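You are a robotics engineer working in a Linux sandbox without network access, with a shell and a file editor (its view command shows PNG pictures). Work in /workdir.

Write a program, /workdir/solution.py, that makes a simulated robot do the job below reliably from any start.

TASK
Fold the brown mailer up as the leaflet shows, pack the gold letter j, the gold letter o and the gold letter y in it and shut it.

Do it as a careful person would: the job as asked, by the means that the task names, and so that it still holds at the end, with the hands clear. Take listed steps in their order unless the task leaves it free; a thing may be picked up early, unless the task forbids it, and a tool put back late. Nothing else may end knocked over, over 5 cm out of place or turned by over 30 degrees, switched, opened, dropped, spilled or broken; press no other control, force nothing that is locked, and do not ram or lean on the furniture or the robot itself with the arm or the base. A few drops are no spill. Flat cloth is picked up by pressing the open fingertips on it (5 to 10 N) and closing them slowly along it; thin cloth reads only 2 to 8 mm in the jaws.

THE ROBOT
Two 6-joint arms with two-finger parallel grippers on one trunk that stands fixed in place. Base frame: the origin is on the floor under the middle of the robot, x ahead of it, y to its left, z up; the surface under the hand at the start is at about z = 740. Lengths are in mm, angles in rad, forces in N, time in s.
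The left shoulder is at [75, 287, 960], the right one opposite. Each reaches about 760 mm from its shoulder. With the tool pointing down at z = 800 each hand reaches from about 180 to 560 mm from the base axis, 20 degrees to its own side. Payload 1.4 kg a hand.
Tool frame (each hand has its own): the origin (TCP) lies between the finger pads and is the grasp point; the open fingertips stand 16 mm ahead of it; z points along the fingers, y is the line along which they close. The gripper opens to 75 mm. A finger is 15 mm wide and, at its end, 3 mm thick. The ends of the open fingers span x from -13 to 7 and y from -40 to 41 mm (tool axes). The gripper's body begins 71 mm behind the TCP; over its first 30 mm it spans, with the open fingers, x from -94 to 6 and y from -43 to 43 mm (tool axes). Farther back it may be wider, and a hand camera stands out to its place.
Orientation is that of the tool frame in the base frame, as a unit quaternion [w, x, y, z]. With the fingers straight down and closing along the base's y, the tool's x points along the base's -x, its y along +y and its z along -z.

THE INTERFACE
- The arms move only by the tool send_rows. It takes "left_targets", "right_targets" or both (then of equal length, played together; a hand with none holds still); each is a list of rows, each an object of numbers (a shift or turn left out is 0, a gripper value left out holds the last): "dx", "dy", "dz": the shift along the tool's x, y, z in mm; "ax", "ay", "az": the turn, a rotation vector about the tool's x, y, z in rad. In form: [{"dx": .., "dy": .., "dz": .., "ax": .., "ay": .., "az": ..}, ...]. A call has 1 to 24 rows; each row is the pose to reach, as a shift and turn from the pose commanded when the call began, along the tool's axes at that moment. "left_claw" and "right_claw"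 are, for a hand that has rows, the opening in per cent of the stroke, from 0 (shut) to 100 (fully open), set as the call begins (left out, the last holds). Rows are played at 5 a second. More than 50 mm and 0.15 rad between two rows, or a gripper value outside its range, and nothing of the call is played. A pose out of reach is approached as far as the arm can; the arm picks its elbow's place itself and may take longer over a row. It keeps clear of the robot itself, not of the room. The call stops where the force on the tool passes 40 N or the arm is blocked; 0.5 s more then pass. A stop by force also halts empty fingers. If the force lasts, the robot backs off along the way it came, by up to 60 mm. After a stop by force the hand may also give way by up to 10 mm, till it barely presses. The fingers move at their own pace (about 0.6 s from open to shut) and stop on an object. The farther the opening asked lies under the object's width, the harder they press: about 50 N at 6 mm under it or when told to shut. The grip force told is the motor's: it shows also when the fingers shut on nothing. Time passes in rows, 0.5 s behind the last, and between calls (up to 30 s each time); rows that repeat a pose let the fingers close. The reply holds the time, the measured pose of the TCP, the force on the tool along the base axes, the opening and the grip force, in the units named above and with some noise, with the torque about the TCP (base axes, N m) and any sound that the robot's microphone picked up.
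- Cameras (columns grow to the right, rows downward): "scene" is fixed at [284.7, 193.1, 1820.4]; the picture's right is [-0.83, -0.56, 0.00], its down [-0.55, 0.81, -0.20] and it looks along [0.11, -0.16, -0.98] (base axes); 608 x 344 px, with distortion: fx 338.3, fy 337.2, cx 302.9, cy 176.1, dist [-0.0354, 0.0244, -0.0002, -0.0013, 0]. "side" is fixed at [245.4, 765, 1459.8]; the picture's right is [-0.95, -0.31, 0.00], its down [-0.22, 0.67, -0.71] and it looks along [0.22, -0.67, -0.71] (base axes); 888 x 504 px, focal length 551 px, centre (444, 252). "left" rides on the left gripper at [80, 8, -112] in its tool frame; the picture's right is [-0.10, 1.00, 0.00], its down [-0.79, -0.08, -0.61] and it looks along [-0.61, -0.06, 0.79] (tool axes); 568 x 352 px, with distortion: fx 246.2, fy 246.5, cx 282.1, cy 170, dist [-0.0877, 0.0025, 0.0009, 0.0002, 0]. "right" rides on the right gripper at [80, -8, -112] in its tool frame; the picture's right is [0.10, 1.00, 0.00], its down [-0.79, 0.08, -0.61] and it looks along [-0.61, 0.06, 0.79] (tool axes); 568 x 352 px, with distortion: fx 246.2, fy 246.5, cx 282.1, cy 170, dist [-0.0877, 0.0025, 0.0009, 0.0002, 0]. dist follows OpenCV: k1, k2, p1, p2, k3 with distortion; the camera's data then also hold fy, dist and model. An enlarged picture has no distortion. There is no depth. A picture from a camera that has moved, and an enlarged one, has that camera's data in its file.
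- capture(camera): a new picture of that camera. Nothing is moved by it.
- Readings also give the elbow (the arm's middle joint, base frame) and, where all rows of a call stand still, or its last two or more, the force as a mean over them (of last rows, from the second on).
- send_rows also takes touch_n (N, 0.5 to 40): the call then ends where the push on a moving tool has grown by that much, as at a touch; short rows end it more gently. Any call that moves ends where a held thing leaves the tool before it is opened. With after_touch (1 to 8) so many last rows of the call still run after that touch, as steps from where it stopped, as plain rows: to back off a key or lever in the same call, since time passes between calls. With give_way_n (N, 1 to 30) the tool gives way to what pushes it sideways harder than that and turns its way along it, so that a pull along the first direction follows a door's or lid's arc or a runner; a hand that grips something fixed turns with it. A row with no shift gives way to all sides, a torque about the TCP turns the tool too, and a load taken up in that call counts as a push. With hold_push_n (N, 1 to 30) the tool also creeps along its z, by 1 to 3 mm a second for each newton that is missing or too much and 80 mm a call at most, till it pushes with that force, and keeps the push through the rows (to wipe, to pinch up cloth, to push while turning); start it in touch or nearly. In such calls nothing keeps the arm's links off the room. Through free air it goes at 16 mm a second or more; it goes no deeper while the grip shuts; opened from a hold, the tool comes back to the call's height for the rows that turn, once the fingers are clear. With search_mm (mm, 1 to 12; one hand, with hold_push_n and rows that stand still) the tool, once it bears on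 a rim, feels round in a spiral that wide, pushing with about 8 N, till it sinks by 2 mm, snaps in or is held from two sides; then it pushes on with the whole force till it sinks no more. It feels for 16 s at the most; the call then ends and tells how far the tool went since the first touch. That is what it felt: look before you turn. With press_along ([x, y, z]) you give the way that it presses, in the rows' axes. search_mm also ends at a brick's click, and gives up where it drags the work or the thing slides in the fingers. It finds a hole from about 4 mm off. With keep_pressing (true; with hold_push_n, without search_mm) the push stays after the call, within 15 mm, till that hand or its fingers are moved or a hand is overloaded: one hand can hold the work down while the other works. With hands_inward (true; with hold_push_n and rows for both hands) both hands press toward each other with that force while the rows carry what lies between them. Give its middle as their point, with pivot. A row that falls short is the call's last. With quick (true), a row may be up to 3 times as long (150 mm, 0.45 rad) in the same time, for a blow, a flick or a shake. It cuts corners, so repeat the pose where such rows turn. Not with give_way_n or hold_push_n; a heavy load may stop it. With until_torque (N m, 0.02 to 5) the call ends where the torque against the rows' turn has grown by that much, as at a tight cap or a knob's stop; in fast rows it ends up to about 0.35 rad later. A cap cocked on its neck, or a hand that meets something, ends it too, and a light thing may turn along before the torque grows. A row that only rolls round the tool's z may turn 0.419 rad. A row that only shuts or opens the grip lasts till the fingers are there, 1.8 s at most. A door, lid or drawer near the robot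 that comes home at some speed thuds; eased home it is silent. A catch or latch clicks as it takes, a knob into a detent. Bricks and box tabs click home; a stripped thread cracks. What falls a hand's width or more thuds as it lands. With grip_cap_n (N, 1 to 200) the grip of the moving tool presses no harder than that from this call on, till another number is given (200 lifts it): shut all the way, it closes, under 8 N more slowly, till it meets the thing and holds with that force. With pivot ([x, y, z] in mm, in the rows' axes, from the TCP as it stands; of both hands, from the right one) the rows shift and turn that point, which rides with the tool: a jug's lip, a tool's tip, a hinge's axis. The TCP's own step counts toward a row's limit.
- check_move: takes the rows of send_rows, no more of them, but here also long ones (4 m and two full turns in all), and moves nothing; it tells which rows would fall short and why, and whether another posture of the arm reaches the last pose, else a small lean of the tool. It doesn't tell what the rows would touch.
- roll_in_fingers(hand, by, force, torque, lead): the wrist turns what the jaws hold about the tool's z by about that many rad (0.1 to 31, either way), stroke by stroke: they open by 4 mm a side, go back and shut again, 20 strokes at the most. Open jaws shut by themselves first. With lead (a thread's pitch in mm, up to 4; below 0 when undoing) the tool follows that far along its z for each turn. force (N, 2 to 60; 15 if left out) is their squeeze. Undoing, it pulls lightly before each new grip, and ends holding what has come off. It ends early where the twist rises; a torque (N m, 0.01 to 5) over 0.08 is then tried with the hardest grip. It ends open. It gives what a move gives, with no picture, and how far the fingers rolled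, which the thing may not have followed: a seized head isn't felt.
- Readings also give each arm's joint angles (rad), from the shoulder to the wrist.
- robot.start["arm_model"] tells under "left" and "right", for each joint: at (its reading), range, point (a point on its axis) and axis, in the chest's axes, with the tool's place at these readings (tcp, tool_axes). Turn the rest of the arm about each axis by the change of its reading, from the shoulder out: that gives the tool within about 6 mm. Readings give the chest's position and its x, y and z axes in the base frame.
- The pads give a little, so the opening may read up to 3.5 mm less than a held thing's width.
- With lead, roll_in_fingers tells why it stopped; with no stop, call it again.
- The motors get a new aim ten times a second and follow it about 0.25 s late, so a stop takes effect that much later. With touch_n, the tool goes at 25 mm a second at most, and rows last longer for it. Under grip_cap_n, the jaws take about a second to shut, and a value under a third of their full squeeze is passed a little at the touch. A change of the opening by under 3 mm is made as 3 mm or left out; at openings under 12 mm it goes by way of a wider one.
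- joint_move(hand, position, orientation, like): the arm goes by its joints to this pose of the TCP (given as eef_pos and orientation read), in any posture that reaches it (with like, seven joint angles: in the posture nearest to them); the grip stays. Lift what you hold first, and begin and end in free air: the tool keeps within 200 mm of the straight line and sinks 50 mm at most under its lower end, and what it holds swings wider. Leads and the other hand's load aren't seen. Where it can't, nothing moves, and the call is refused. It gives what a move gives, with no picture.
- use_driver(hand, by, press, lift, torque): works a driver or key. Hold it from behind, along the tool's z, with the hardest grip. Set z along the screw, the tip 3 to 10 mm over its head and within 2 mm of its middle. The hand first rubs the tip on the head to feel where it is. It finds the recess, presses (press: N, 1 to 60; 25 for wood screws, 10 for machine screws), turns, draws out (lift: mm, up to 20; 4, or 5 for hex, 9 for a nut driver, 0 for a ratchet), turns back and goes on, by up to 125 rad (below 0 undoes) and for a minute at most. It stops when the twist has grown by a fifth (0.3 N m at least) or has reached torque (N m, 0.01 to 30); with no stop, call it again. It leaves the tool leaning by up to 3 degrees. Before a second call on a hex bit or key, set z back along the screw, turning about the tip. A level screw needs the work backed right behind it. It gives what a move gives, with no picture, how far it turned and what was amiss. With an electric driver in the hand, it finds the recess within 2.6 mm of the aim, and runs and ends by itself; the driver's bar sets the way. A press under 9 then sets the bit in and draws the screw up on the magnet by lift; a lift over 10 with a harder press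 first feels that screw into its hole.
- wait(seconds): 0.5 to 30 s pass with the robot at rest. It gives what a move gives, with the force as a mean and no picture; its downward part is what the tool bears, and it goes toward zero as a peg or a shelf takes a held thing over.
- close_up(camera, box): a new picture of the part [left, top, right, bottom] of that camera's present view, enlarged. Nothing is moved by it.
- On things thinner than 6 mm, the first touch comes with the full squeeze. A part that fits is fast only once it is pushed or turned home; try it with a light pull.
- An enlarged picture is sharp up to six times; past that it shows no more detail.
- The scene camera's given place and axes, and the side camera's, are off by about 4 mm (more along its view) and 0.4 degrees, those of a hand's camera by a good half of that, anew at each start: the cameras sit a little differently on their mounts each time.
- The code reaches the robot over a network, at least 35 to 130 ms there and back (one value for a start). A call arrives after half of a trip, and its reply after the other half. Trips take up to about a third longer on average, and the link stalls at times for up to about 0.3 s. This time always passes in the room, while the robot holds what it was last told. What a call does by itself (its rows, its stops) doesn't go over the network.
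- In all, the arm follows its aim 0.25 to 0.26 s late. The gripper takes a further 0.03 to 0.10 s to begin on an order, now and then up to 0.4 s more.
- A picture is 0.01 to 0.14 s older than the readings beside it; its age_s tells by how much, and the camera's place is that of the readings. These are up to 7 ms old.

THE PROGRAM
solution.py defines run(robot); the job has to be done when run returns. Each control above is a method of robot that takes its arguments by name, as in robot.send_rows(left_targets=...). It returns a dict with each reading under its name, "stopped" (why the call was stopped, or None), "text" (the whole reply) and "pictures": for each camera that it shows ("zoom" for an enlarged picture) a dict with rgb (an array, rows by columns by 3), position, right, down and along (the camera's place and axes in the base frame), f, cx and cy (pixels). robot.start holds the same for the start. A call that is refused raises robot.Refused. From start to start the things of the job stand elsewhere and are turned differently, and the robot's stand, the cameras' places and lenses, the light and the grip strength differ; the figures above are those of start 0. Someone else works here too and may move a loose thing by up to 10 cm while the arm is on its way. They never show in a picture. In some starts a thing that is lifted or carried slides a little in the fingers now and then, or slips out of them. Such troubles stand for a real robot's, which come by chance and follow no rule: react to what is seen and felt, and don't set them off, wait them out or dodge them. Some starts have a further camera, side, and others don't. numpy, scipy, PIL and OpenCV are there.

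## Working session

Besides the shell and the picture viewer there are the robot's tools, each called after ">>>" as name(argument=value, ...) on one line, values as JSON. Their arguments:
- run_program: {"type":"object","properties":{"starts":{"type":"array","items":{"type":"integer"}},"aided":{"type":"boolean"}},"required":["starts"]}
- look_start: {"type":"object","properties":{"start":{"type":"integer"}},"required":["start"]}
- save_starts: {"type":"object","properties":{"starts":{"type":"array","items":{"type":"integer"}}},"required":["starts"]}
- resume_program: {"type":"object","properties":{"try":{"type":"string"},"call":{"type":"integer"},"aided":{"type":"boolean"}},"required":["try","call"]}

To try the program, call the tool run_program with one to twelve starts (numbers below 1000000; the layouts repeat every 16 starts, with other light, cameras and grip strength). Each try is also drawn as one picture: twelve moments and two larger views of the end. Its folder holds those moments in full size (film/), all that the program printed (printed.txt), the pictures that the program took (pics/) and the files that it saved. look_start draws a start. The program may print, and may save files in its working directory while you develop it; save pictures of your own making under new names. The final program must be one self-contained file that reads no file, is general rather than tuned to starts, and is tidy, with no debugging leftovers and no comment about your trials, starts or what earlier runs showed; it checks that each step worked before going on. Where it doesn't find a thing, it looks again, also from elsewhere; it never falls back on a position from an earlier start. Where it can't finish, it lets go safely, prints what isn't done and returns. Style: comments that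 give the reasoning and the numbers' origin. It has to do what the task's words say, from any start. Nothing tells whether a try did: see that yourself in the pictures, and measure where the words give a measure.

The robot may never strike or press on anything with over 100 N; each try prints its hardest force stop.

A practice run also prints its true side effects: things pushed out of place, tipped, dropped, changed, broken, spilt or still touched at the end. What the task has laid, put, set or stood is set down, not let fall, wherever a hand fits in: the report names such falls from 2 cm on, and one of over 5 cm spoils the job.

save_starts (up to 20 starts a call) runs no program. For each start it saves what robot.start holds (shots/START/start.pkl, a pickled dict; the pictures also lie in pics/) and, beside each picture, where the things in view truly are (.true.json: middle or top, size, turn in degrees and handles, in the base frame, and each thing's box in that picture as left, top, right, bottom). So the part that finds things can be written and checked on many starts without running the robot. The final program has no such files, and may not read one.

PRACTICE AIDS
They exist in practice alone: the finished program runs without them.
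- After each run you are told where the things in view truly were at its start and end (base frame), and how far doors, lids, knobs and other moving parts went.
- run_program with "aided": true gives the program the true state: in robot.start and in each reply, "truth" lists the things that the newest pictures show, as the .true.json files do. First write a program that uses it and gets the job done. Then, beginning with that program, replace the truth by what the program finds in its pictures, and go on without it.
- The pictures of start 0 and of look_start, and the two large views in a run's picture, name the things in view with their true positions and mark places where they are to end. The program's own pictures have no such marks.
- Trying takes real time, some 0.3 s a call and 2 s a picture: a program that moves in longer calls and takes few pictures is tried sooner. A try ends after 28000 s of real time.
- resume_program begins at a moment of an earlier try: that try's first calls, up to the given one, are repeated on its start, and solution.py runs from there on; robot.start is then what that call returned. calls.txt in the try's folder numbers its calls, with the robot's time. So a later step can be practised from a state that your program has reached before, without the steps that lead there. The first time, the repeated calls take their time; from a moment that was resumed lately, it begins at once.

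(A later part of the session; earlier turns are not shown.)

```bash
cd /workdir/dev && cat x22.py && cat xlib.py && cat mk.sh
```

```text
from xlib import *  # DEV
class J(DevJob):
    def roll_flap(self, arm, side):
        names = flap(side)
        def hand(angles, along, opening, bank, newtons=0.0, past=0.0):
            axes, total = attitude(0, 16, -side * bank), sum(angles) * DEG
            spot = self.flap_point(side, angles, along, 1.5) - 22 * U + past * axes[:, 2]
            force = newtons * rx(side * total) @ [0, 0.4 * side, 1]
            return tip_at(spot, axes, y=-side * (opening / 2 + 1.5)), force, spot, opening
        rest = self.angles["outer", side]
        under = [hand((rest + a, 1, 21), along, 6, 54)[0] for a, along in ((-6, 76), (-1, 50), (5, 20), (9, -8))]
        rise = [hand((a, 0, 0), -16, 6, np.interp(a, (40, 88), (54, 28)))[0] for a in np.linspace(rest + 14, 90, 5)]
        start = shifted(under[0], [0, side * 25, 0])
        self.approach(arm, up(start, 60), jaws=6)
        self.go(arm, [start] + under, 80)
        self.note("under", "box", *names)
        self.go(arm, rise, 80)
        self.note("up", "box", *names)
        self.angles.update(dict(zip(names, (90, 45, 45))))
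        slack = np.zeros(3)
        for rim, inner, along, opening, bank, newtons in ((1, 21, -6, 44, 26, 2), (3, 23, 8, 44, 24, 2), (5, 26, 15, 44, 24, 3), (12, 38, 18, 44, 22, 6), (26, 44, 21, 44, 20, 7), (42, 45, 24, 44, 20, 7),
                (58, 45, 28, 44, 20, 6), (74, 45, 32, 44, 18, 5), (90, 45, 36, 40, 14, 5), (88, 56, 46, 32, 8, 2), (80, 72, 62, 36, 0, 0)):
            slack = self.follow(arm, [hand((90, rim, inner), along, opening, bank, newtons)], slack=slack)
            t = apply(self.where(arm), [0, -side * (opening / 2 + 1.5), 16]); t = np.array([98.3 - side * t[1], t[2] - 76.5])
            self.log("   r %.1f phi %.0f" % (np.hypot(*t), np.degrees(np.arctan2(*t))), self.tstate(self.hands.reply.get('truth'), names + ("box",)))
        self.go(arm, up(self.wall_grip(side), -5), jaws=0, grip_cap_n=25, rest=3)
        self.note("shut", "box", *names)
    def seat_tabs(self, arm, side, clicks):
        g = lambda z: tip_at([12, side * 95, z], attitude(0, 40))
        N = flap(side)
        self.go(arm, g(24), jaws=14, grip_cap_n=200, rest=2); self.note("ease", "box", *N)
        away = self.box[:3, :3].T @ unit((self.box[:3, 3] - arm_root(side)) * [1, 1, 0])
        p = self.bearing(arm, g(19), 22, np.array([-48, side * 95, 79]), 0.35 * away)
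        self.go(arm, p, 80, rest=1); self.note("press lead %.0f" % gap(p, g(19), 0), "box", *N)
        for j in (0, 10, 9.5, 9, 0):
            if self.hands.clicks - clicks < 2:
                self.go(arm, p, jaws=j, rest=3); self.note("jaws %.1f g%.0f" % (j, self.hands.reply[arm.hand + "_grasp_force"]), "box", *N)
        self.go(arm, self.where(arm), 60); self.note("off", "box", *N)
def run(robot):
    W = J(robot, pickle.load(open('/workdir/runs/049_start96/build_left_wall_366.pkl', 'rb')))
    if W.dry: W.look = lambda: 0
    W.hold_wall(RIGHT_WALL_PLACE); W.roll_in(W.right)
from k9_job import *  # DEV
import pickle, time, os, sys, traceback
np.set_printoptions(precision=1,suppress=True,linewidth=200)
NAME={'front wall':'front','back wall':'back','lid':'lid','tuck flap':'tuck','front ear':'front ear','back ear':'back ear','outer wall':'outer','wall top':'rim','inner wall':'inner','lid wing':'wing'}
CODE={'front':'F','back':'B','lid':'Lid','tuck':'Tk','front ear':'fe','back ear':'be','outer':'o','rim':'t','inner':'i','wing':'w'}
def code(n): return CODE[n] if isinstance(n,str) else ('L' if n[1]>0 else 'R')+CODE[n[0]]
def tang(truth):
    A={}
    for t in truth or []:
        if 'now' in t:
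            n=t['name'].replace('brown mailer ','')
            A[(NAME[n.split(' ',1)[1]],1 if n[0]=='l' else -1) if n.startswith(('left ','right ')) else NAME[n]]=t['now']
    return A
def tbox(truth):
    for t in truth or []:
        if t['name']=='brown mailer': return station(*t['centre'][:2],t['yaw']+90),t['tilt']
    return None,None
def tletters(truth): return {t['name'][-1]:pose(np.array(t['centre'])-[0,0,8],rz(t['yaw']*DEG)) for t in truth or [] if 'gold letter' in t['name']}
def diff(a,b): return untwist(inv(a)@b)[[0,1,5]]*[1,1,57.3]
def xyh(b): return np.r_[b[:2,3],heading_of(b)].round()
def extra(r):
    known=('time_s','left_eef','left_ori','left_wrist','left_ft','left_wid','left_grasp','left_joint a','left_elbow','right_eef','right_ori','right_wrist','right_ft','right_wid','right_grasp','right_joint a','right_elbow','chest','left joints allow','right joints allow','left_mean','right_mean')
    return ' | '.join(l for l in r['text'].split('\n') if l and not l.startswith(known))
KEEP=('box','angles','locked','seated','scene_error','ear_place','G','calls')
class DevJob(Job):
    def __init__(W,robot,saved=None):
        W.calls=0; W.last='left'; W.dry=getattr(robot,'dry',0) is True; W.truth=None; W.G=None; W.stage=''; W.quiet=('grip','hold','scooped','free','pinch'); W.out=open('log.txt','w',buffering=1); W.time=0
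        start=saved['start'] if saved else robot.start
        class Count:
            def __getattr__(s,n):
                if n=='start': return start
                f=getattr(robot,n)
                if not callable(f) or n=='Refused': return f
                def g(**k):
                    W.calls+=1; r=f(**k); W.time=r.get('time_s',W.time)
                    for h in('left','right'):
                        if h+'_targets' in k: W.last=h
                    if 'heard' in r or r['stopped'] or 'out of reach' in r['text'] or 'leant' in r['text']: W.log(' *',extra(r)[:200])
                    if r.get('truth'): W.truth=r['truth']
                    return r
                return g
        super().__init__(Count()); W.note=W.devnote; W.hands.reply=robot.start
        if saved:
            W.__dict__.update(saved['job']); W.packed={n:Letter(*a) for n,a in saved['packed'].items()}
            for a in(W.left,W.right): a.__dict__.update(saved['arms'][a.hand])
        if W.dry: robot.work=W
        if W.dry and os.environ.get('CARD'): W.bearing=lambda arm,tool,*a,**k: tool
    def log(W,*a): print(W.calls,*a,file=W.out)
    def keep(W,name):
        pickle.dump(dict(start={k:v for k,v in W.robot.start.items()},job={k:getattr(W,k) for k in KEEP},packed={n:(l.name,l.line,l.place) for n,l in W.packed.items()},
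            arms={a.hand:{**a.__dict__,'sightings':[]} for a in(W.left,W.right)}),open('%s_%d.pkl'%(name,W.calls),'wb'))
        W.log('== kept',name,'t=%.0f'%W.time,W.tstate(W.truth))
    def tstate(W,truth,names=None):
        b,tilt=tbox(truth); A=tang(truth)
        return ('box%s t%.0f '%(xyh(b if W.G is None else W.G@b),tilt) if b is not None and (names is None or 'box' in names) else '')+' '.join('%s=%.0f'%(code(n),a) for n,a in A.items() if (abs(a)>3 if names is None else n in names))
    def devnote(W,tag,*names,arm=None,fit=None,found=None,**k):
        if tag=='travel':
            if k['room']<0 or k['tried']>25: W.log(' travel tight',{a:round(float(b)) for a,b in k.items()}); W.dry and print(W.stage,'travel tight',k,file=sys.stderr)
        elif tag=='look':
            b=tbox(W.truth)[0]
            if b is not None and W.G is None: W.G=W.box@inv(b); W.log('frame',diff(b,W.box))
            e=diff(W.G@b,W.box) if b is not None else np.zeros(3); m=diff(k['before'],W.box)
            if np.abs(e).max()>2 or np.abs(m).max()>3 or fit.share<.85: W.log(' look moved',m,'err',e,'share %.2f'%fit.share,fit.points)
        elif tag=='survey':
            A=tang(W.truth); W.log('survey',xyh(W.box),' '.join('%s=%.0f/%.0f'%(code(n),W.angles[n],A.get(n,np.nan)) for n in names))
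        elif tag=='sighting': W.log('sighting',arm.hand,'%.2f'%fit.share,fit.points,untwist(inv(W.box)@fit.box)*[1,1,1,57,57,57])
        elif found is not None:
            T=tletters(W.truth); G=np.eye(4) if W.G is None else W.G
            W.log(tag,' '.join('%s %.2f %s e%s'%(n,l.score,xyh(inv(W.box)@l.place) if tag=='inside' else xyh(l.place),(xyh(l.place)-xyh(G@T[l.name])) if l.name in T else '?') for n,l in found.items()),
                  {n:apply(inv(W.box)@G,p[:3,3]).round().tolist() for n,p in T.items()} if tag=='inside' else '')
        elif tag not in W.quiet:
            a=arm or getattr(W.hands,W.last)
            W.log(tag,a.hand[0],apply(W.where(a),[0,0,16]).round(),'F',(W.box[:3,:3].T@a.force).round(),'w',a.width,W.tstate(W.hands.reply.get('truth'),names))
    def record(W,photo,kind):
        if W.dry: return photo
        p=dict(photo.picture); p['rgb']=cv2.imencode('.png',p['rgb'])[1]
        pickle.dump(dict(kind=kind,call=W.calls,stage=W.stage,pic=p,camera=photo.camera,clear=cv2.imencode('.png',photo.clear)[1],truth=W.truth,G=W.G,box=W.box,angles=dict(W.angles),locked=set(W.locked)),open('shot%03d.pkl'%W.calls,'wb'))
        return photo
    def scene_photo(W,points=None): return W.record(super().scene_photo(points),'scene' if points is None else 'zoom')
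    def hand_photo(W,arm): return W.record(super().hand_photo(arm),arm.hand)
    def retreat(W):
        W.log('!! retreat',repr(sys.exc_info()[1]),[f.name for f in traceback.extract_tb(sys.exc_info()[2])][1:5],W.tstate(W.truth)); super().retreat()
class DryJob(DevJob):
    def look(W): return 0
    def survey(W,*n): W.park(W.right,W.left)
    def locate(W):
        import lay; W.box=tbox(lay.things(int(os.environ.get('START',10))).values())[0]
        for a in(W.right,W.left): W.hands.jump(a,parking_place(a))
        for a in(W.left,W.right):
            V=W.calibration_views(a); print(a.hand,len(V),np.ptp([inverse(a.side,t)[0] for t in V],axis=0).round(1))
            for t in V: W.travel(a,inv(W.box)@t)
            W.park(a)
    def find_letters(W,names):
        import lay; W.park(W.left,W.right); return {n:Letter(n,LETTERS[n],p) for n,p in tletters(lay.things(int(os.environ.get('START',10))).values()).items() if n in names}
    def see_letter(W,arm,l): l.score=1; return l
    def lid_angle(W): super().lid_angle(); return 90
    def look_inside(W): super().look_inside(); return {}
    def hand_photo(W,arm):
        p=W.robot.start['pictures'][arm.hand]; ph=Photo(p,arm.tool@arm.mount); h=hand_points(arm.width); ph.hide(apply(arm.tool,h[h[:,2]>-80])); return ph
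def dev_run(robot,path=None,first=0,last=9,cls=DevJob):
    W=(DryJob if getattr(robot,'dry',0) is True else cls)(robot,path and pickle.load(open(path,'rb')))
    try:
        if not path: W.locate(); W.keep('cal')
        for what,action,check in W.steps()[first:last]:
            W.stage=action.__name__; W.attempt(what,action,check); W.keep(W.stage)
    except (Unfinished,Setback,robot.Refused) as e:
        with contextlib.suppress(Setback,robot.Refused): W.retreat()
        print('STOPPED',W.calls,W.stage,repr(e)); W.log('STOPPED',repr(e))
    else: print('DONE',W.calls,W.time); W.log('DONE')
    return W
#!/bin/bash
# mk.sh xN.py [pkl]: build a dev solution (keeps DEV notes) and dry-run it
cd /workdir/dev; cat $(ls k[0-9]_*.py) xlib.py $1 | grep -v '^from [kx][0-9l].*# DEV$' > ../solution.py
python3 dry.py ${START:-10} ${2:-$(grep -o "/workdir/runs/[^']*pkl" $1 | head -1)}
```

```bash
cd /workdir/dev && cat k9_job.py && cat k6_work.py
```

```text
from k8_fold import *  # DEV

FIRST_EAR = ("back ear", 1)
EARS = (FIRST_EAR, ("back ear", -1), ("front ear", -1), ("front ear", 1))
SLOTS = (54, 0, -54)       # the letters' places across the floor

# Places on the table where both arms have the reach and the wrist travel for a step.
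LEFT_WALL_PLACE, RIGHT_WALL_PLACE, PACKING_PLACE = station(380, 190, 22), station(380, 168, 22), station(378, 145, 0)


def flap(side):
    return ("outer", side), ("rim", side), ("inner", side)


class Job(Folding):
    """Each step does what is still missing of its part, so that it can be repeated after a setback."""

    def __init__(self, robot):
        super().__init__(robot)
        self.ear_place = None
        self.letters, self.packed = {}, {}

    def lying(self, names, least):
        return [name for name in names if self.angles.get(name, 0) < least]

    def stand(self, names, least):
        self.survey(*names)
        return not self.lying(names, least)

    def locate(self):
        """The blank on the table is the measure for everything: the scene camera and both arms are fitted to it."""
        for arm in (self.right, self.left):
            self.hands.jump(arm, parking_place(arm))
        self.scene_error = np.eye(4)
        fit = self.find_mailer(spread=IN_SCENE, turns=range(-180, 180, 5))
        self.settle(fit)
        self.scene_error = self.box @ inv(fit.box)
        for arm in (self.left, self.right):
            if not any(self.calibrate(arm) for _ in range(3)):
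                raise Unfinished(f"the {arm.hand} hand's camera does not make out the blank")

    def carry_by_ear(self, goal):
        for _ in range(3):
            if gap(self.box, goal) > 16:
                grip = self.ear_grip(FIRST_EAR, self.angles.get("back", 0), 15)
                self.park(self.right)
                self.pinch(self.left, grip, up(grip, 70))
                self.slide(self.left, grip, goal)
                self.let_go(self.left)
                self.look()

    def stand_first_ear(self):
        self.hold_down(self.right, [0, -235, CARD])
        self.straddle(FIRST_EAR)
        self.fold_ear(self.left, FIRST_EAR)
        self.lift_off(self.right)

    def stand_ears(self):
        left, right = self.left, self.right
        if self.ear_place is None:      # 15 mm to the left keeps the turning blank off what lies to its right
            self.ear_place = station(np.clip(self.box[0, 3], 355, 405), max(self.box[1, 3] + 15, 200), 0)
        self.carry_by_ear(self.ear_place)
        ears = self.lying(EARS, 65)
        for name in self.lying([("inner", 1), ("inner", -1)], 5) + self.lying(ears, 35):
            self.straddle(name)
        for arm, spot, banks in ((left, [0, -140, CARD], (22, 10)), (right, [-20, 60, CARD], (40, 25, 10))):
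            own, other = [ear for ear in ears[::-1] if ear[1] == arm.side], self.hands.other(arm)
            if own:
                self.hold_down(other, spot, banks)
                for ear in own:
                    self.fold_ear(arm, ear)
                self.lift_off(other)
                self.park(other)

    def crease_flaps(self):
        self.carry_by_ear(self.ear_place)
        for arm, peak in ((self.left, 92), (self.right, 52)):
            other = self.hands.other(arm)
            if self.angles.get(("outer", arm.side), 0) < 0.3 * (peak - 25):
                if ("outer", arm.side) in self.angles:      # the finger missed the flap's end before
                    self.straddle(("inner", arm.side))
                self.park(arm)
                self.hold_down(other, [-10, -20 * arm.side, CARD], (25, 12))
                self.raise_flap(arm, peak)
                self.lift_off(other)

    def flaps_creased(self):
        self.survey(("outer", 1), ("outer", -1))
        return self.angles["outer", 1] > 20 and self.angles["outer", -1] > 8

    def build_left_wall(self):
        self.carry_by_ear(LEFT_WALL_PLACE)
        self.prop_walls()
        self.roll_in(self.left)
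        self.lift_off(self.right, 70)
        self.go(self.right, shifted(self.where(self.right), [0, -120, 60]), 150)

    def build_right_wall(self):
        self.hold_wall(RIGHT_WALL_PLACE)
        self.roll_in(self.right)
        self.park(self.right)
        self.look()
        self.slide(self.left, self.where(self.left), PACKING_PLACE)
        self.leave_wall(self.left)

    def wall_stands(self, side):
        """Seated tabs click; and a flap that is not held springs open, which shows from above."""
        self.locked -= set(flap(side))
        self.survey(*(("front", "back") if side == 1 else ()), *flap(side))
        if not self.seated[side] or self.angles["outer", side] < 75:
            return False
        self.locked |= {"front", "back", *EARS, *flap(side)}
        self.angles.update(dict.fromkeys(self.locked, 90))
        return True

    def plan_packing(self, name, slots):
        """Best first: (cost, slot, arm, frame of the grip, its width, lean, tool when set down, letter's pose then)."""
        letter = self.letters[name]
        others = [other.points() for other in self.letters.values() if other is not letter]
        packed = [other.points() for other in self.packed.values()]
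        plans = []
        for arm in (self.right, self.left):
            choices = pick_choices(arm, letter, self.box, others)
            choices = [c for c in choices if c[2] < 25][:3] + [c for c in choices if c[2] >= 25][:4]
            for slot, (cost, *grip) in itertools.product(slots, choices):
                price, *placing = place_choice(arm, letter, *grip, self.box, slot, packed)
                plans.append((cost + price, slot, arm, *grip, *placing))
            if any(plan[0] < 10 for plan in plans):
                break
        return sorted((plan for plan in plans if plan[0] < np.inf), key=lambda plan: plan[0])

    def pack_letters(self):
        if gap(self.box, PACKING_PLACE) > 30:
            self.hold_wall(PACKING_PLACE)
            self.leave_wall(self.left)
            self.look()
        names = [name for name in LETTERS if name not in self.packed]
        self.letters = self.find_letters(names)
        names = [name for name in LETTERS if name in self.letters]
        for name in names:
            self.packed.pop(name, None)
        slots = sorted(SLOTS, key=lambda v: -min([abs(v - p.place[1, 3]) for p in self.packed.values()], default=0))[:len(names)]
        costs = {(name, plan[1]): plan[0] for name in names for plan in self.plan_packing(name, slots)[::-1]}
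        slots = min(itertools.permutations(slots), key=lambda order: sum(costs.get(key, 50) for key in zip(names, order)))
        for name, slot in zip(names, slots):
            plans = self.plan_packing(name, [slot])
            if not plans:
                raise Setback(f"no hand can take the letter {name}")
            self.note("plan %s %.1f slot %d w%d lean %d" % (name, plans[0][0], slot, plans[0][4], plans[0][5]), arm=plans[0][2])  # DEV
            self.pack(self.letters[name], *plans[0][2:])

    def pack(self, letter, arm, frame, width, lean, down, lying):
        def check_grip():
            if arm.width < 3:
                raise Setback(f"the letter {letter.name} is not in the fingers")

        self.park(self.hands.other(arm))
        self.travel(arm, inv(self.box) @ backed_off(pad_at(letter.place @ frame, lean), 95), min(width + 22, 75))
        seen = self.see_letter(arm, letter)
        if seen.score < 0.6 or gap(seen.place, letter.place, 40) > 28:
            raise Setback(f"the letter {letter.name} has been moved")
        grip = pad_at(seen.place @ frame, lean)
        self.reach(arm, [inv(self.box) @ backed_off(grip, distance) for distance in (70, 30, 0)])
        self.go(arm, self.where(arm), jaws=0, grip_cap_n=12, rest=6)      # the letters are soft
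        self.note("grip " + letter.name)  # DEV
        check_grip()
        load = letter.points(inv(pad_at(frame, lean))) * 1.25
        try:
            self.go(arm, inv(self.box) @ up(grip, 30))
            check_grip()
            for _ in range(3):
                self.travel(arm, up(down, 100), load=load, speed=170)
                check_grip()
                if self.look() < 10:
                    break
            self.reach(arm, [up(down, height) for height in (90, 20, -1)])
        except Setback:
            if arm.width > 3:      # back to where it lay, so that letting go does not drop it
                self.travel(arm, inv(self.box) @ up(grip, 30), load=load, speed=120)
                self.go(arm, inv(self.box) @ grip, 60)
            raise
        self.note("down " + letter.name)  # DEV
        check_grip()
        self.go(arm, inv(self.box) @ arm.aim, jaws=width + 10, grip_cap_n=200, rest=1)
        self.go(arm, [backed_off(self.where(arm), 20), up(down, 100)], 120)
        self.packed[letter.name] = Letter(letter.name, letter.line, lying)
        del self.letters[letter.name]

    def letters_packed(self):
        """A letter that was set down inside, but is not made out there, must at least not be seen outside."""
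        self.survey()
        inside = self.look_inside()
        for name, letter in inside.items():
            self.packed[name] = Letter(name, letter.line, inv(self.box) @ letter.place)
        if len(inside) < len(LETTERS):
            for name in self.find_letters([]):
                self.packed.pop(name, None)
        return len(self.packed) == len(LETTERS)

    def fold_wings(self):
        for arm in (self.right, self.left):
            other = self.hands.other(arm)
            if self.lying([("wing", arm.side)], 68):
                self.hold_lid(other)
                self.fold_wing(arm)
                self.park(arm)
                self.release_lid(other)
                self.park(other)

    def fold_tuck(self):
        self.hold_lid(self.right)
        self.crease_tuck(self.right)

    def close_lid(self):
        self.shut_lid(self.left)

    def lid_shut(self):
        self.survey("lid", "tuck")
        self.angles["lid"] = self.lid_angle()
        return self.angles["lid"] > 86 and self.angles["tuck"] > 70

    def steps(self):
        """What is to be done, in the leaflet's order, how, and the check that it has been."""
        return [
            ("standing the first ear up", self.stand_first_ear, lambda: self.stand([FIRST_EAR], 65)),
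            ("standing the other ears up", self.stand_ears, lambda: self.stand(EARS, 65)),
            ("creasing the side flaps", self.crease_flaps, self.flaps_creased),
            ("raising front and back and locking the left wall", self.build_left_wall, lambda: self.wall_stands(1)),
            ("locking the right wall", self.build_right_wall, lambda: self.wall_stands(-1)),
            ("packing the letters", self.pack_letters, self.letters_packed),
            ("folding the lid's wings in", self.fold_wings, lambda: self.stand([("wing", 1), ("wing", -1)], 68)),
            ("folding the tuck flap", self.fold_tuck, lambda: self.stand(["tuck"], 25)),
            ("shutting the lid", self.close_lid, self.lid_shut),
        ]

    def attempt(self, what, action, check):
        for _ in range(4):
            for part in (action, check):
                try:
                    if part():
                        return
                except Setback as setback:
                    print(f"Setback in {what}: {setback}.")
                    self.retreat()
        raise Unfinished(f"{what} did not work in four attempts")


def run(robot):
    job = Job(robot)
    steps = job.steps()
    try:
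        job.locate()
        while steps:
            job.attempt(*steps[0])
            steps.pop(0)
    except (Unfinished, Setback, robot.Refused) as trouble:
        with contextlib.suppress(Setback, robot.Refused):
            job.retreat()
        print(f"Stopped: {trouble}.  Not done: {'; '.join(step[0] for step in steps)}.")
    else:
        print("The mailer is folded up, holds the three letters and is shut.")
from k5_letters import *  # DEV

U, V = np.array([1.0, 0, 0]), np.array([0, 1.0, 0])


def up(tool, height):
    return shifted(tool, [0, 0, height])


def crease_turn(name, degrees):
    """The motion that turns a panel about its crease, with its parent lying flat."""
    _, point, axis, _ = PANELS[name]
    return hinge(np.array([*point, CARD / 2]), (*axis, 0), degrees * DEG)


def lid_places(lid, tuck):
    """Poses of the lid and the tuck on the folded box."""
    places = panel_poses({"back": 90, "lid": lid, "tuck": tuck})
    return places["lid"], places["tuck"]


def parking_place(arm):
    return pose([170, 540 * arm.side, 1000], attitude(50 * arm.side))


class Moving:
    """Motions of the hands, given in the mailer's frame."""

    def __init__(self, robot):
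        self.robot, self.hands = robot, Hands(robot)
        self.left, self.right = self.hands.left, self.hands.right
        self.box = station(400, 50, 0)     # the middle of the table, till the mailer has been found
        self.angles = {}                   # of the creases that have been folded, in degrees
        self.note = lambda *a, **k: None  # DEV

    def go(self, arm, tools, speed=100.0, jaws=None, **options):
        tools = tools if isinstance(tools, list) else [tools]
        self.hands.move(arm, [self.box @ tool for tool in tools], speed, jaws, **options)

    def where(self, arm):
        return inv(self.box) @ arm.tool

    def bearing(self, arm, tool, newtons, point=None, sideways=(0, 0, 0)):
        """The pose to command so that the hand stays at tool and bears down with that force."""
        tool = self.box @ tool
        point = apply(tool, [0, 0, FINGERTIP]) if point is None else apply(self.box, point)
        return inv(self.box) @ pressed(arm.side, tool, newtons * self.box[:3, :3] @ (np.array([0, 0, -1]) + sideways), point)

    def clearance(self, arm, tool, opening, load):
        """Distance from the hand at tool to the raised panels and to the other hand."""
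        other = self.hands.other(arm)
        points = apply(tool, np.r_[hand_points(opening), load])
        to_hand = cKDTree(apply(self.where(other), hand_points(other.width))).query(points)[0].min() - 6
        return min(card_clearance(points, self.angles), to_hand, points[:, 2].min(),
                   wrist_clearance(tool, self.where(other)) + 10)

    def travel(self, arm, tool, jaws=None, load=np.zeros((0, 3)), speed=220):
        """Through free air, by the first of some ways round that keeps the hand 15 mm off everything,
        or, near the ends, no closer than it is there.  The jaws shut on leaving, or open on arrival."""
        start = inv(self.box) @ arm.aim
        ends = [(end[:3, 3], self.clearance(arm, end, arm.width, load) - 3) for end in (start, tool)]

        def spare(place):
            wanted = min(15, *(room + 0.15 * np.linalg.norm(place[:3, 3] - at) for at, room in ends))
            return self.clearance(arm, place, arm.width, load) - wanted

        detours = [(0, 0, 0), (0, 0, 40), (0, 80, 0), (0, 0, 90), (0, 100, 50), (-60, 0, 50), (0, 190, 0), (-60, 130, 60),
                   (0, 0, 150), (0, 190, 90), (-60, 260, 40)]
        offsets = [np.multiply(detour, [1, arm.side, 1]) for detour in detours]
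        ways = []
        for i, k in sorted(itertools.product(range(len(offsets)), repeat=2), key=sum):
            stops = [self.box @ t for t in (start, shifted(start, offsets[i]), shifted(tool, offsets[k]), tool)]
            if min(arm.margin(stop) for stop in stops[1:3]) < min(0.03, arm.margin(stops[0]), arm.margin(stops[3])):
                continue
            path = stops[:2] + arm.swing_path(*stops[1:3]) + stops[3:]
            ways.append((min(spare(inv(self.box) @ between(a, b, share)) for a, b in zip(path, path[1:])
                             for share in np.linspace(0, 1, int(np.linalg.norm(a[:3, 3] - b[:3, 3]) / 14) + 2)[1:]), path))
            if ways[-1][0] >= 0:
                break
        room, path = max(ways, key=lambda way: way[0])
        self.note("travel", room=room, a=ends[0][1], b=ends[1][1], tried=len(ways))  # DEV
        shutting = jaws is not None and jaws < arm.width
        self.hands.move(arm, path[1:], speed, **({"jaws": jaws, "grip_cap_n": 200} if shutting else {}))
        if arm.adrift:
            self.hands.jump(arm, path[-1])
        if jaws is not None and not shutting:
            self.go(arm, tool, jaws=jaws, grip_cap_n=200)

    def park(self, *arms):
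        """Beside the table, where the scene camera sees past the arm."""
        for arm in arms:
            if gap(arm.aim, parking_place(arm)) > 40:
                self.travel(arm, inv(self.box) @ parking_place(arm))

    def lift_off(self, arm, height=90):
        self.go(arm, [up(self.where(arm), 4), up(self.where(arm), height)], 150)

    def retreat(self):
        """Ease every push, let go, and draw the fingers out along their length."""
        for arm in (self.left, self.right):
            if gap(arm.aim, parking_place(arm)) > 40:
                with contextlib.suppress(Setback):
                    here = self.where(arm)
                    self.go(arm, here, jaws=arm.width + 20 * (arm.width > 1), grip_cap_n=200, rest=2)
                    self.go(arm, self.choose(arm, [backed_off(here, d) for d in (70, 40, 15)], lambda t: [t], 0.03))
        self.park(self.left, self.right)

    def choose(self, arm, choices, plan, enough=0.15):
        """The first choice whose poses all leave the arm some room, or else the one that leaves most."""
        other = self.hands.other(arm).aim
        best = (-np.inf, None)
        for choice in choices:
            room = min(min(arm.margin(self.box @ tool), wrist_clearance(self.box @ tool, other) / 150)
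                       for tool in plan(choice))
            best = max(best, (room, choice), key=lambda entry: entry[0])
            if room > enough:
                break
        return best[1]
```

```bash
cd /workdir/dev && cat k7_look.py && cat k4_arm.py
```

```text
from k6_work import *  # DEV

BOARD = TABLE + 9      # top of the board that the letters lie on


class Looking(Moving):
    """Keeps track of the mailer with the scene camera, and uses the hands' cameras from nearby."""

    def __init__(self, robot):
        super().__init__(robot)
        self.scene_error = np.eye(4)       # from the scene camera's stated pose to its fitted one
        self.locked = set()                # panels that the tabs hold at right angles

    def scene_photo(self, points=None):
        """The whole scene, or the part with these points enlarged."""
        if points is None:
            picture = self.robot.capture(camera="scene")["pictures"]["scene"]
        else:
            whole = self.robot.start["pictures"]["scene"]
            at, size = Photo(whole, self.scene_error @ camera_pose(whole)).pixels(points), np.array(whole["rgb"].shape[1::-1])
            box = np.r_[np.clip(at.min(0) - 14, 0, size - 28), np.clip(at.max(0) + 14, 28, size)]
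            picture = self.robot.close_up(camera="scene", box=box.tolist())["pictures"]["zoom"]
        photo = Photo(picture, self.scene_error @ camera_pose(picture))
        for arm in (self.left, self.right):
            for part in arm_parts(arm.side, arm.read, arm.tool, arm.width):
                photo.hide(part)
        return photo

    def hand_photo(self, arm):
        self.hands.take(self.robot.wait(seconds=0.5))      # pictures are up to 0.14 s older than their pose
        picture = self.robot.capture(camera=arm.hand)["pictures"][arm.hand]
        photo, hand = Photo(picture, arm.camera(picture)), hand_points(arm.width)
        photo.hide(apply(arm.tool, hand[hand[:, 2] > -80]))
        return photo

    def overviews(self):
        """Photos of the table with the arms parked: the scene camera's, and if need be each hand's from above."""
        self.park(self.left, self.right)
        yield self.scene_photo()
        for arm in (self.right, self.left):
            self.travel(arm, inv(self.box) @ pose([300, 200 * arm.side, 1070], attitude(0, 5)), jaws=75)
            photo = self.hand_photo(arm)
            self.park(arm)
            yield photo

    def fit_mailer(self, box, names=(), spread=ON_TABLE):
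        """Fit to a close-up of the place box.  The named panels may be at any angle."""
        angles = dict(self.angles)
        states = (angles, {**angles, **dict.fromkeys(names, 0)})
        photo = self.scene_photo(np.concatenate([faces[0] for state in states for faces in edge_points(box, state)]))

        def fit(box):
            play = dict.fromkeys(("lid", "tuck", ("wing", 1), ("wing", -1)), 3) if angles.get("back", 0) > 45 else {}
            return Fit(photo, box, angles, spread, {**play, **{name: 1.2 if name in self.locked else 6 for name in angles}})

        if names:
            box = fit(box).box
            for name in names + names[:-1]:
                angles[name] = panel_angle(photo, box, angles, name, range(0, 105, 4))
        return fit(box)

    def find_mailer(self, names=(), spread=ON_TABLE, turns=range(-44, 45, 4)):
        for photo in self.overviews():
            fit = self.fit_mailer(search_mailer(photo, self.box, self.angles, 300, turns), names, spread)
            if fit.share > 0.7:
                return fit
        raise Unfinished("the mailer cannot be made out")

    def settle(self, fit):
        """Take the fitted place as the mailer's.  Gives how far that is from where it was thought to be."""
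        before, self.box = self.box, station(*fit.box[:2, 3], heading_of(fit.box))
        self.note("look", fit=fit, before=before)  # DEV
        return gap(before, self.box)

    def look(self):
        """Follow the mailer with the hands where they are; a good fit meets over nine tenths of the rim."""
        fit = self.fit_mailer(self.box)
        if fit.share < 0.75:
            elsewhere = search_mailer(self.scene_photo(), self.box, self.angles, 130, range(-44, 45, 4))
            fit = max(fit, self.fit_mailer(elsewhere), key=lambda fit: fit.share)
        if fit.share < 0.55:
            raise Setback("the mailer does not look as it should")
        return self.settle(fit)

    def survey(self, *names):
        """With the arms out of the way, measure the angles of the named panels."""
        self.park(self.right, self.left)
        fit = self.fit_mailer(self.box, names)
        if fit.share < 0.75:
            fit = self.find_mailer(names)
        self.settle(fit)
        self.angles.update({name: fit.angles[name] for name in names})
        self.note("survey", *names)  # DEV

    def approach(self, arm, tool, jaws=None):
        """To a pose near the mailer, which may have been shifted meanwhile."""
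        self.travel(arm, tool, jaws)
        shift = self.look()
        if shift > 30:
            raise Setback("the mailer has been moved")
        if shift > 4:
            self.go(arm, tool)

    def calibration_views(self, arm):
        """Seven poses that show much of the blank from 265 mm, and differ as widely as can be in the joints."""
        photo = self.hand_photo(arm)
        edges = np.concatenate([faces[1] for faces in edge_points(self.box, {})])
        views = []
        for heading, lean, bank, u, v in itertools.product((-70, -45, -20, 5, 25), (-15, 0, 15, 30), (-15, 0, 15),
                                                           (0, 50), (-50, 30, 110, 190)):
            axes = attitude(heading * arm.side, lean, bank * arm.side)
            eye = apply(self.box, [u, v * arm.side, 0]) - 265 * axes @ [-0.35, 0, 0.94]
            tool = pose(eye - axes @ arm.mount[:3, 3], axes)
            if tool[2, 3] > TABLE + 85 and arm.margin(tool) > 0.15:
                photo.camera = tool @ arm.mount
                views.append((sample(photo.clear, photo.pixels(edges)).sum(), inverse(arm.side, tool)[0], tool))
        views = sorted(views, key=lambda view: -view[0])[:max(len(views) // 2, 12)]
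        chosen = views[:1]
        while 0 < len(chosen) < 7:
            chosen.append(max(views, key=lambda view: min(np.linalg.norm(view[1] - other[1]) for other in chosen)))
        return [view[2] for view in chosen]

    def calibrate(self, arm):
        """Fit the arm's errors to its camera's views of the flat blank.  Gives whether that worked."""
        arm.sightings = []
        for tool in self.calibration_views(arm):
            self.travel(arm, inv(self.box) @ tool)
            photo = self.hand_photo(arm)
            fit = max((Fit(photo, guess, {}, IN_HAND, reaches=(25, 15, 8, 4, 3))
                       for guess in (self.box, search_mailer(photo, self.box, {}, 60, range(-12, 13, 3)))),
                      key=lambda fit: fit.share)
            self.note("sighting", fit=fit, arm=arm)  # DEV
            if fit.share > 0.87 and fit.points > 60:
                arm.add_sighting(photo, self.box, fit)
        before = self.box
        self.survey()
        return len(arm.sightings) >= 5 and gap(before, self.box) < 3

    def find_letters(self, names):
        """The letters outside the mailer; looks from elsewhere till all of names are among them."""
        grid = level_grid(np.array([450, -50, BOARD + 12]), 480, 3)
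        in_box = (np.abs(apply(inv(self.box), grid)[..., :2]) < [WALL_U + 5, SIDE_V + 5]).all(2)
        on_table = ~in_box & (np.abs(grid[..., 0] - 450) < 330)
        for by_hand, photo in enumerate(self.overviews()):
            gold = (sample(photo.gold, photo.pixels(grid)) > 0.5) & on_table
            _, labels, stats, _ = cv2.connectedComponentsWithStats(cv2.dilate(gold.astype(np.uint8), np.ones((3, 3))))
            areas = stats[:, cv2.CC_STAT_AREA] * 9      # a letter with its margin covers 1500 to 3000 square mm
            spots = [np.r_[grid[labels == k].mean(0)[:2], BOARD] for k in np.argsort(np.abs(areas - 2200))[:5]
                     if 700 < areas[k] < 9000]
            found = read_letters([(photo if by_hand else self.scene_photo(level_grid(spot, 45, 45).reshape(-1, 3)), spot)
                                  for spot in spots], 40, 0.7)
            self.note("letters", found=found)  # DEV
            if all(name in found for name in names):
                break
        return found

    def see_letter(self, arm, letter):
        """Its place by the hand's camera, which leaves out most of the arm's errors.  It lies on the board,
        unless its size is clearly that of a letter on the table."""
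        photo = self.hand_photo(arm)
        on_board, on_table = (search_letter(photo, Letter(letter.name, letter.line, up(letter.place, z - letter.place[2, 3])), 24, 24)
                              for z in (BOARD, TABLE))
        self.note("seen", found={"b": on_board, "t": on_table}, arm=arm)  # DEV
        return on_table if on_table.score > on_board.score + 0.03 else on_board

    def look_inside(self):
        """The letters on the mailer's floor, seen from over the left wall."""
        self.park(self.right)
        self.approach(self.left, pose([-12, -10, 178], attitude(-90, -10)), jaws=75)
        photo = self.hand_photo(self.left)
        found = read_letters([(photo, apply(self.box, [0, v, CARD])) for v in (-50, 0, 50)], 36, 0.55)
        self.note("inside", found=found)  # DEV
        self.park(self.left)
        return found

    def lid_angle(self):
        """From above a lid that stands ajar looks shut; from low beside the mailer it shows against the table."""
        self.travel(self.left, pose([-10, 190, 112], attitude(-90, 32)), jaws=75)
        photo = self.hand_photo(self.left)
        self.park(self.left)
        angle = panel_angle(photo, self.box, self.angles, "lid", range(40, 93, 2))
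        fit = Fit(photo, self.box, {**self.angles, "lid": angle}, np.r_[[2] * 3, [0.005] * 3], {"lid": 6})
        self.note("lid angle %.0f %.0f %.2f %d" % (angle, fit.angles["lid"], fit.share, fit.points), "lid", "tuck")  # DEV
        return fit.angles["lid"]
from k3_vision import *  # DEV

# --------------------------------------------------------------------------
# Where a hand truly is.  The motors' readings are off by an offset in each
# joint, a shift and tilt of the arm's root and some sag under the hand's
# weight; the camera also sits a little off on its mount.
# --------------------------------------------------------------------------

#                      joint offsets (rad)                    root (mm, rad)       sag (rad / N m)
ERROR_MEAN = np.r_[0, 0, 0, 0, 0, 0, 0, 0, 0, 0, -0.015, 0.006, 0.011, 0.010, np.zeros(6)]
ERROR_SPREAD = np.r_[0.012, 0.012, 0.03, 0.06, 0.03, 0.04, 15, 5, 4, 0.008, 0.008, 0.005, 0.005, 0.005,
                     2.5, 2.5, 2.5, 0.004, 0.004, 0.004]


def sag_torques(side, q):
    """Gravity's torque (N m) on elbow, wrist pitch and wrist yaw, from rough link masses."""
    points, tool = arm_points(side, q)
    pitch_axis = rz(q[0])[:, 1]
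    yaw_axis = rz(q[0]) @ ry(q[1] + q[2] + q[3])[:, 0]
    masses = [((points[1] + points[2]) / 2, 0.85), ((points[2] + points[3]) / 2, 0.46),
              (apply(tool, [-44, 0, -131]), 0.35), (apply(tool, [-40, 0, -95]), 0.55)]
    return np.array([sum(-9.81e-3 * kg * (axis[0] * (at - joint)[1] - axis[1] * (at - joint)[0])
                         for at, kg in masses[k:])
                     for k, (axis, joint) in enumerate(zip((pitch_axis, pitch_axis, yaw_axis), points[1:]))])


def true_tool(side, errors, read):
    q = inverse(side, read)[0]
    bent = q + errors[:6]
    bent[2:5] += errors[11:14] * sag_torques(side, q)
    root = pose(arm_root(side))
    return root @ twist(np.r_[errors[6:11], 0]) @ inv(root) @ forward(side, bent) @ inv(forward(side, q)) @ read


STIFFNESS = np.array([85.0, 85.0, 80.0, 12.0, 12.0, 11.0])      # N m / rad, from give against felt force


def pressed(side, tool, force, point):
    """The pose to command so that the soft arm, held at tool, pushes with force (N) at point."""
    q = inverse(side, tool)[0]
    here = forward(side, q)
    local = apply(inv(here), point)
    torques = np.array([(apply(forward(side, q + 1e-5 * step), local) - point) @ force / 1e-2 for step in np.eye(6)])
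    give = torques / STIFFNESS
    lead = untwist(inv(here) @ forward(side, q + give))
    # An arm that is about 100 mm or 0.3 rad short of its command counts as blocked: at long reach press less.
    give /= max(1, np.linalg.norm(lead[:3]) / 88, np.linalg.norm(lead[3:]) / 0.26)
    return forward(side, q + give) @ inv(here) @ tool


class Arm:
    def __init__(self, hand, start):
        self.hand, self.side = hand, 1 if hand == "left" else -1
        self.errors = ERROR_MEAN.copy()
        self.sightings = []
        self.adrift = True                 # whether the commanded pose is known only roughly
        self.take(start)
        self.command = self.read.copy()
        self.mount = inv(self.read) @ camera_pose(start["pictures"][hand])

    def take(self, reply):
        self.read = pose(reply[self.hand + "_eef_pos"], from_quaternion(reply[self.hand + "_orientation"]))
        self.force = np.array(reply[self.hand + "_wrist_force"], float)
        self.width = reply[self.hand + "_width"]

    @property
    def tool(self):
        return true_tool(self.side, self.errors, self.read)

    @property
    def aim(self):
        return true_tool(self.side, self.errors, self.command)

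    def reading_for(self, tool):
        read = tool
        for _ in range(4):
            read = twist(untwist(tool @ inv(true_tool(self.side, self.errors, read)) @ read))
        return read

    def margin(self, tool):
        """Room to the nearest limit: of a joint in rad, or of the beam in units of 150 mm."""
        read = self.reading_for(tool)
        return min(inverse(self.side, read)[1], beam_clearance(self.side, read) / 150)

    def swing_path(self, here, there):
        """Poses after here up to there, evenly spaced in the joints, so that none is out of range."""
        start, end = (inverse(self.side, self.reading_for(tool))[0] for tool in (here, there))
        shares = np.linspace(0, 1, int(np.abs(end - start).max() / 0.25) + 2)[1:-1]
        return [true_tool(self.side, self.errors, forward(self.side, start + k * (end - start))) for k in shares] + [there]

    def camera(self, picture, errors=None):
        """True pose of the hand's camera when it took the picture."""
        errors = self.errors if errors is None else errors
        return true_tool(self.side, errors, camera_pose(picture) @ inv(self.mount)) @ self.mount @ twist(errors[14:])

    def add_sighting(self, photo, box, fit):
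        """Refit the errors to all views of the mailer so far.  It lies at box; the photo shows it as in fit."""
        scatter = np.diag([0.55, 0.55, 0.45, 0.0015, 0.0015, 0.0015]) ** 2      # play in the joints
        weight = np.linalg.cholesky(np.linalg.inv(np.linalg.inv(fit.information) + scatter)).T
        self.sightings.append((photo.picture, box, inv(fit.box) @ photo.camera, weight))

        def misfit(x):
            errors = ERROR_MEAN + x * ERROR_SPREAD
            return np.concatenate([x] + [weight @ untwist(seen @ inv(self.camera(picture, errors)) @ box)
                                         for picture, box, seen, weight in self.sightings])

        found = least_squares(misfit, (self.errors - ERROR_MEAN) / ERROR_SPREAD, loss="soft_l1", f_scale=2.5,
                              max_nfev=6)
        self.errors = ERROR_MEAN + found.x * ERROR_SPREAD


FINGERTIP = 16.0                       # ahead of the TCP
DOWN = np.diag([-1.0, 1.0, -1.0])      # fingers down, closing along y, camera toward the robot


def attitude(heading, lean=0.0, bank=0.0):
    """Tool axes from degrees: the heading of the fingers' slanted edge, the fingertips' lean
    toward that heading, and their lean to the left of it."""
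    return rz(heading * DEG) @ rx(bank * DEG) @ ry(-lean * DEG) @ DOWN


def tip_at(point, axes, x=0.0, y=0.0):
    """The tool's pose that puts the fingertips' point (x, y in tool axes) at a place."""
    return pose(np.asarray(point, float) - axes @ [x, y, FINGERTIP], axes)


def hand_points(opening):
    """Points on the hand's edges (tool axes): fingers, slide, motor, and the camera on its stick."""
    points = []
    for z in np.arange(FINGERTIP, -69, -8.4):
        thick = max(3 + 0.152 * (FINGERTIP - z), 6.5 - 0.44 * (z + 7))
        slanted = max(-6 - 1.24 * (FINGERTIP - z), -94)
        points += [[x, s * (opening / 2 + y), z] for x in (slanted, slanted / 2, 7) for y in (0, thick) for s in (1, -1)]
    points += [[x, y, -76] for x in (-94, -44, 6) for y in (-45, 0, 45)]
    points += [[-44 + 32 * np.cos(a), 32 * np.sin(a), z] for a in np.arange(8) * np.pi / 4 for z in (-110, -160, -210)]
    points += [[x, y, z] for x in (20, 36, 53, 70, 86, 102) for y in (-20, 20) for z in (-105, -135)]
    return np.array(points)


def arm_parts(side, read, tool, opening):
    """Sets of points whose hulls cover the links, the fingers with their slide, the motor, and the camera."""
    ball = np.array([unit(v) for v in itertools.product((-1, 0, 1), repeat=3) if any(v)])
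    joints = arm_points(side, inverse(side, read)[0])[0]
    hand = hand_points(opening)
    groups = (hand[:, 2] > -80, (hand[:, 2] < -70) & (hand[:, 0] < 10), hand[:, 0] > 10)
    return ([np.r_[a + 58 * ball, b + 58 * ball] for a, b in zip(joints, joints[1:] + [apply(tool, [-44, 0, -215])])]
            + [(apply(tool, hand[group])[:, None] + 10 * ball).reshape(-1, 3) for group in groups])


def beam_clearance(side, tool):
    """Distance that the robot's own check leaves between the hand and the beam that carries the arms."""
    balls = np.array([[85, 18 * side, -150, 53], [-6, -45, -49, 57], [-6, 45, -49, 57], [-55, 13 * side, -59, 113]])
    at = apply(tool, balls[:, :3])
    return (np.hypot(np.maximum(at[:, 0] - 130, 0), np.maximum(np.abs(at[:, 2] - 825) - 25, 0)) - balls[:, 3]).min()


def wrist_clearance(one, other):
    """Distance to spare before the robot's own check stops the two wrists, 135 mm apart."""
    axis = [[-46, 0, z] for z in (-160, -178, -195)]
    return np.linalg.norm(apply(one, axis)[:, None] - apply(other, axis), axis=2).min() - 135


class Unfinished(Exception):
    """A step did not work and cannot be made good."""


class Setback(Exception):
    """A step went wrong, but may be tried again."""


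class Hands:
    """Moves both arms through true poses; keeps the commanded poses that rows count from."""

    def __init__(self, robot):
        self.robot = robot
        self.left, self.right = Arm("left", robot.start), Arm("right", robot.start)
        self.clicks = 0

    def other(self, arm):
        return self.right if arm is self.left else self.left

    def take(self, reply):
        self.left.take(reply)
        self.right.take(reply)
        self.reply = reply  # DEV
        self.clicks += str(reply.get("heard", "")).count("click")
        if reply["stopped"]:
            self.left.command, self.right.command = self.left.read, self.right.read
        return reply

    def jump(self, arm, tool):
        """By the joints.  Afterwards the commanded pose is known exactly, whatever it was before."""
        read = arm.reading_for(tool)
        arm.command, arm.adrift = read, False
        self.take(self.robot.joint_move(hand=arm.hand, position=read[:3, 3].tolist(),
                                        orientation=to_quaternion(read[:3, :3])))

    def play(self, arm, rows, **options):
        """One call.  Gives the number of rows that are done with."""
        steps = [untwist(inv(arm.command) @ row).tolist() for row in rows]
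        options[arm.hand + "_targets"] = [dict(zip(("dx", "dy", "dz", "ax", "ay", "az"), step)) for step in steps]
        arm.command = rows[-1]
        reply = self.take(self.robot.send_rows(**options))
        short = [float(mm) for mm in re.findall(r"short by ([\d.]+) mm", reply["text"])]
        arm.adrift |= bool(short)
        if max(short, default=0) > 15:
            arm.command = arm.read
            raise Setback(f"a pose was out of the {arm.hand} arm's reach")
        if not reply["stopped"]:
            return len(rows)
        # Card often slips from fingers that only guide it; a grip that matters is checked by its width.
        if "left the tool" not in reply["stopped"]:
            raise Setback(reply["stopped"])
        return int(re.search(r"stopped in row (\d+)", reply["text"]).group(1))

    def move(self, arm, tools, speed, jaws=None, rest=0, **options):
        """Through true poses at speed (mm/s, and 1 rad for 160 mm), with the jaws' opening in mm and
        so many still rows at the end."""
        def spaced(poses):
            rows = []
            for last, goal in zip(poses, poses[1:]):
                step = untwist(inv(last) @ goal)
                count = int(np.ceil(max(1, np.linalg.norm(step[:3]) / min(speed / 5, 45),
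                                        np.linalg.norm(step[3:]) / min(speed / 800, 0.135))))
                rows += [between(last, goal, (k + 1) / count) for k in range(count)]
            return rows

        rows = [arm.reading_for(tool) for tool in spaced([arm.aim] + tools + tools[-1:] * rest)]
        if jaws is not None:
            options[arm.hand + "_claw"] = float(np.clip(jaws / 0.75, 0, 100))
        other = self.other(arm)
        push = other.command
        while rows:
            done = self.play(arm, rows[:24], **options)
            if other.command is not push:      # a stop slackens both arms: they take up their pushes again
                if np.linalg.norm(push[:3, 3] - other.read[:3, 3]) > 10:
                    self.play(other, spaced([other.command, push])[:24])
                push = other.command
                rows[done - 1:done] = spaced([arm.command, rows[done - 1]])
                done -= 1
            rows = rows[done:]
```

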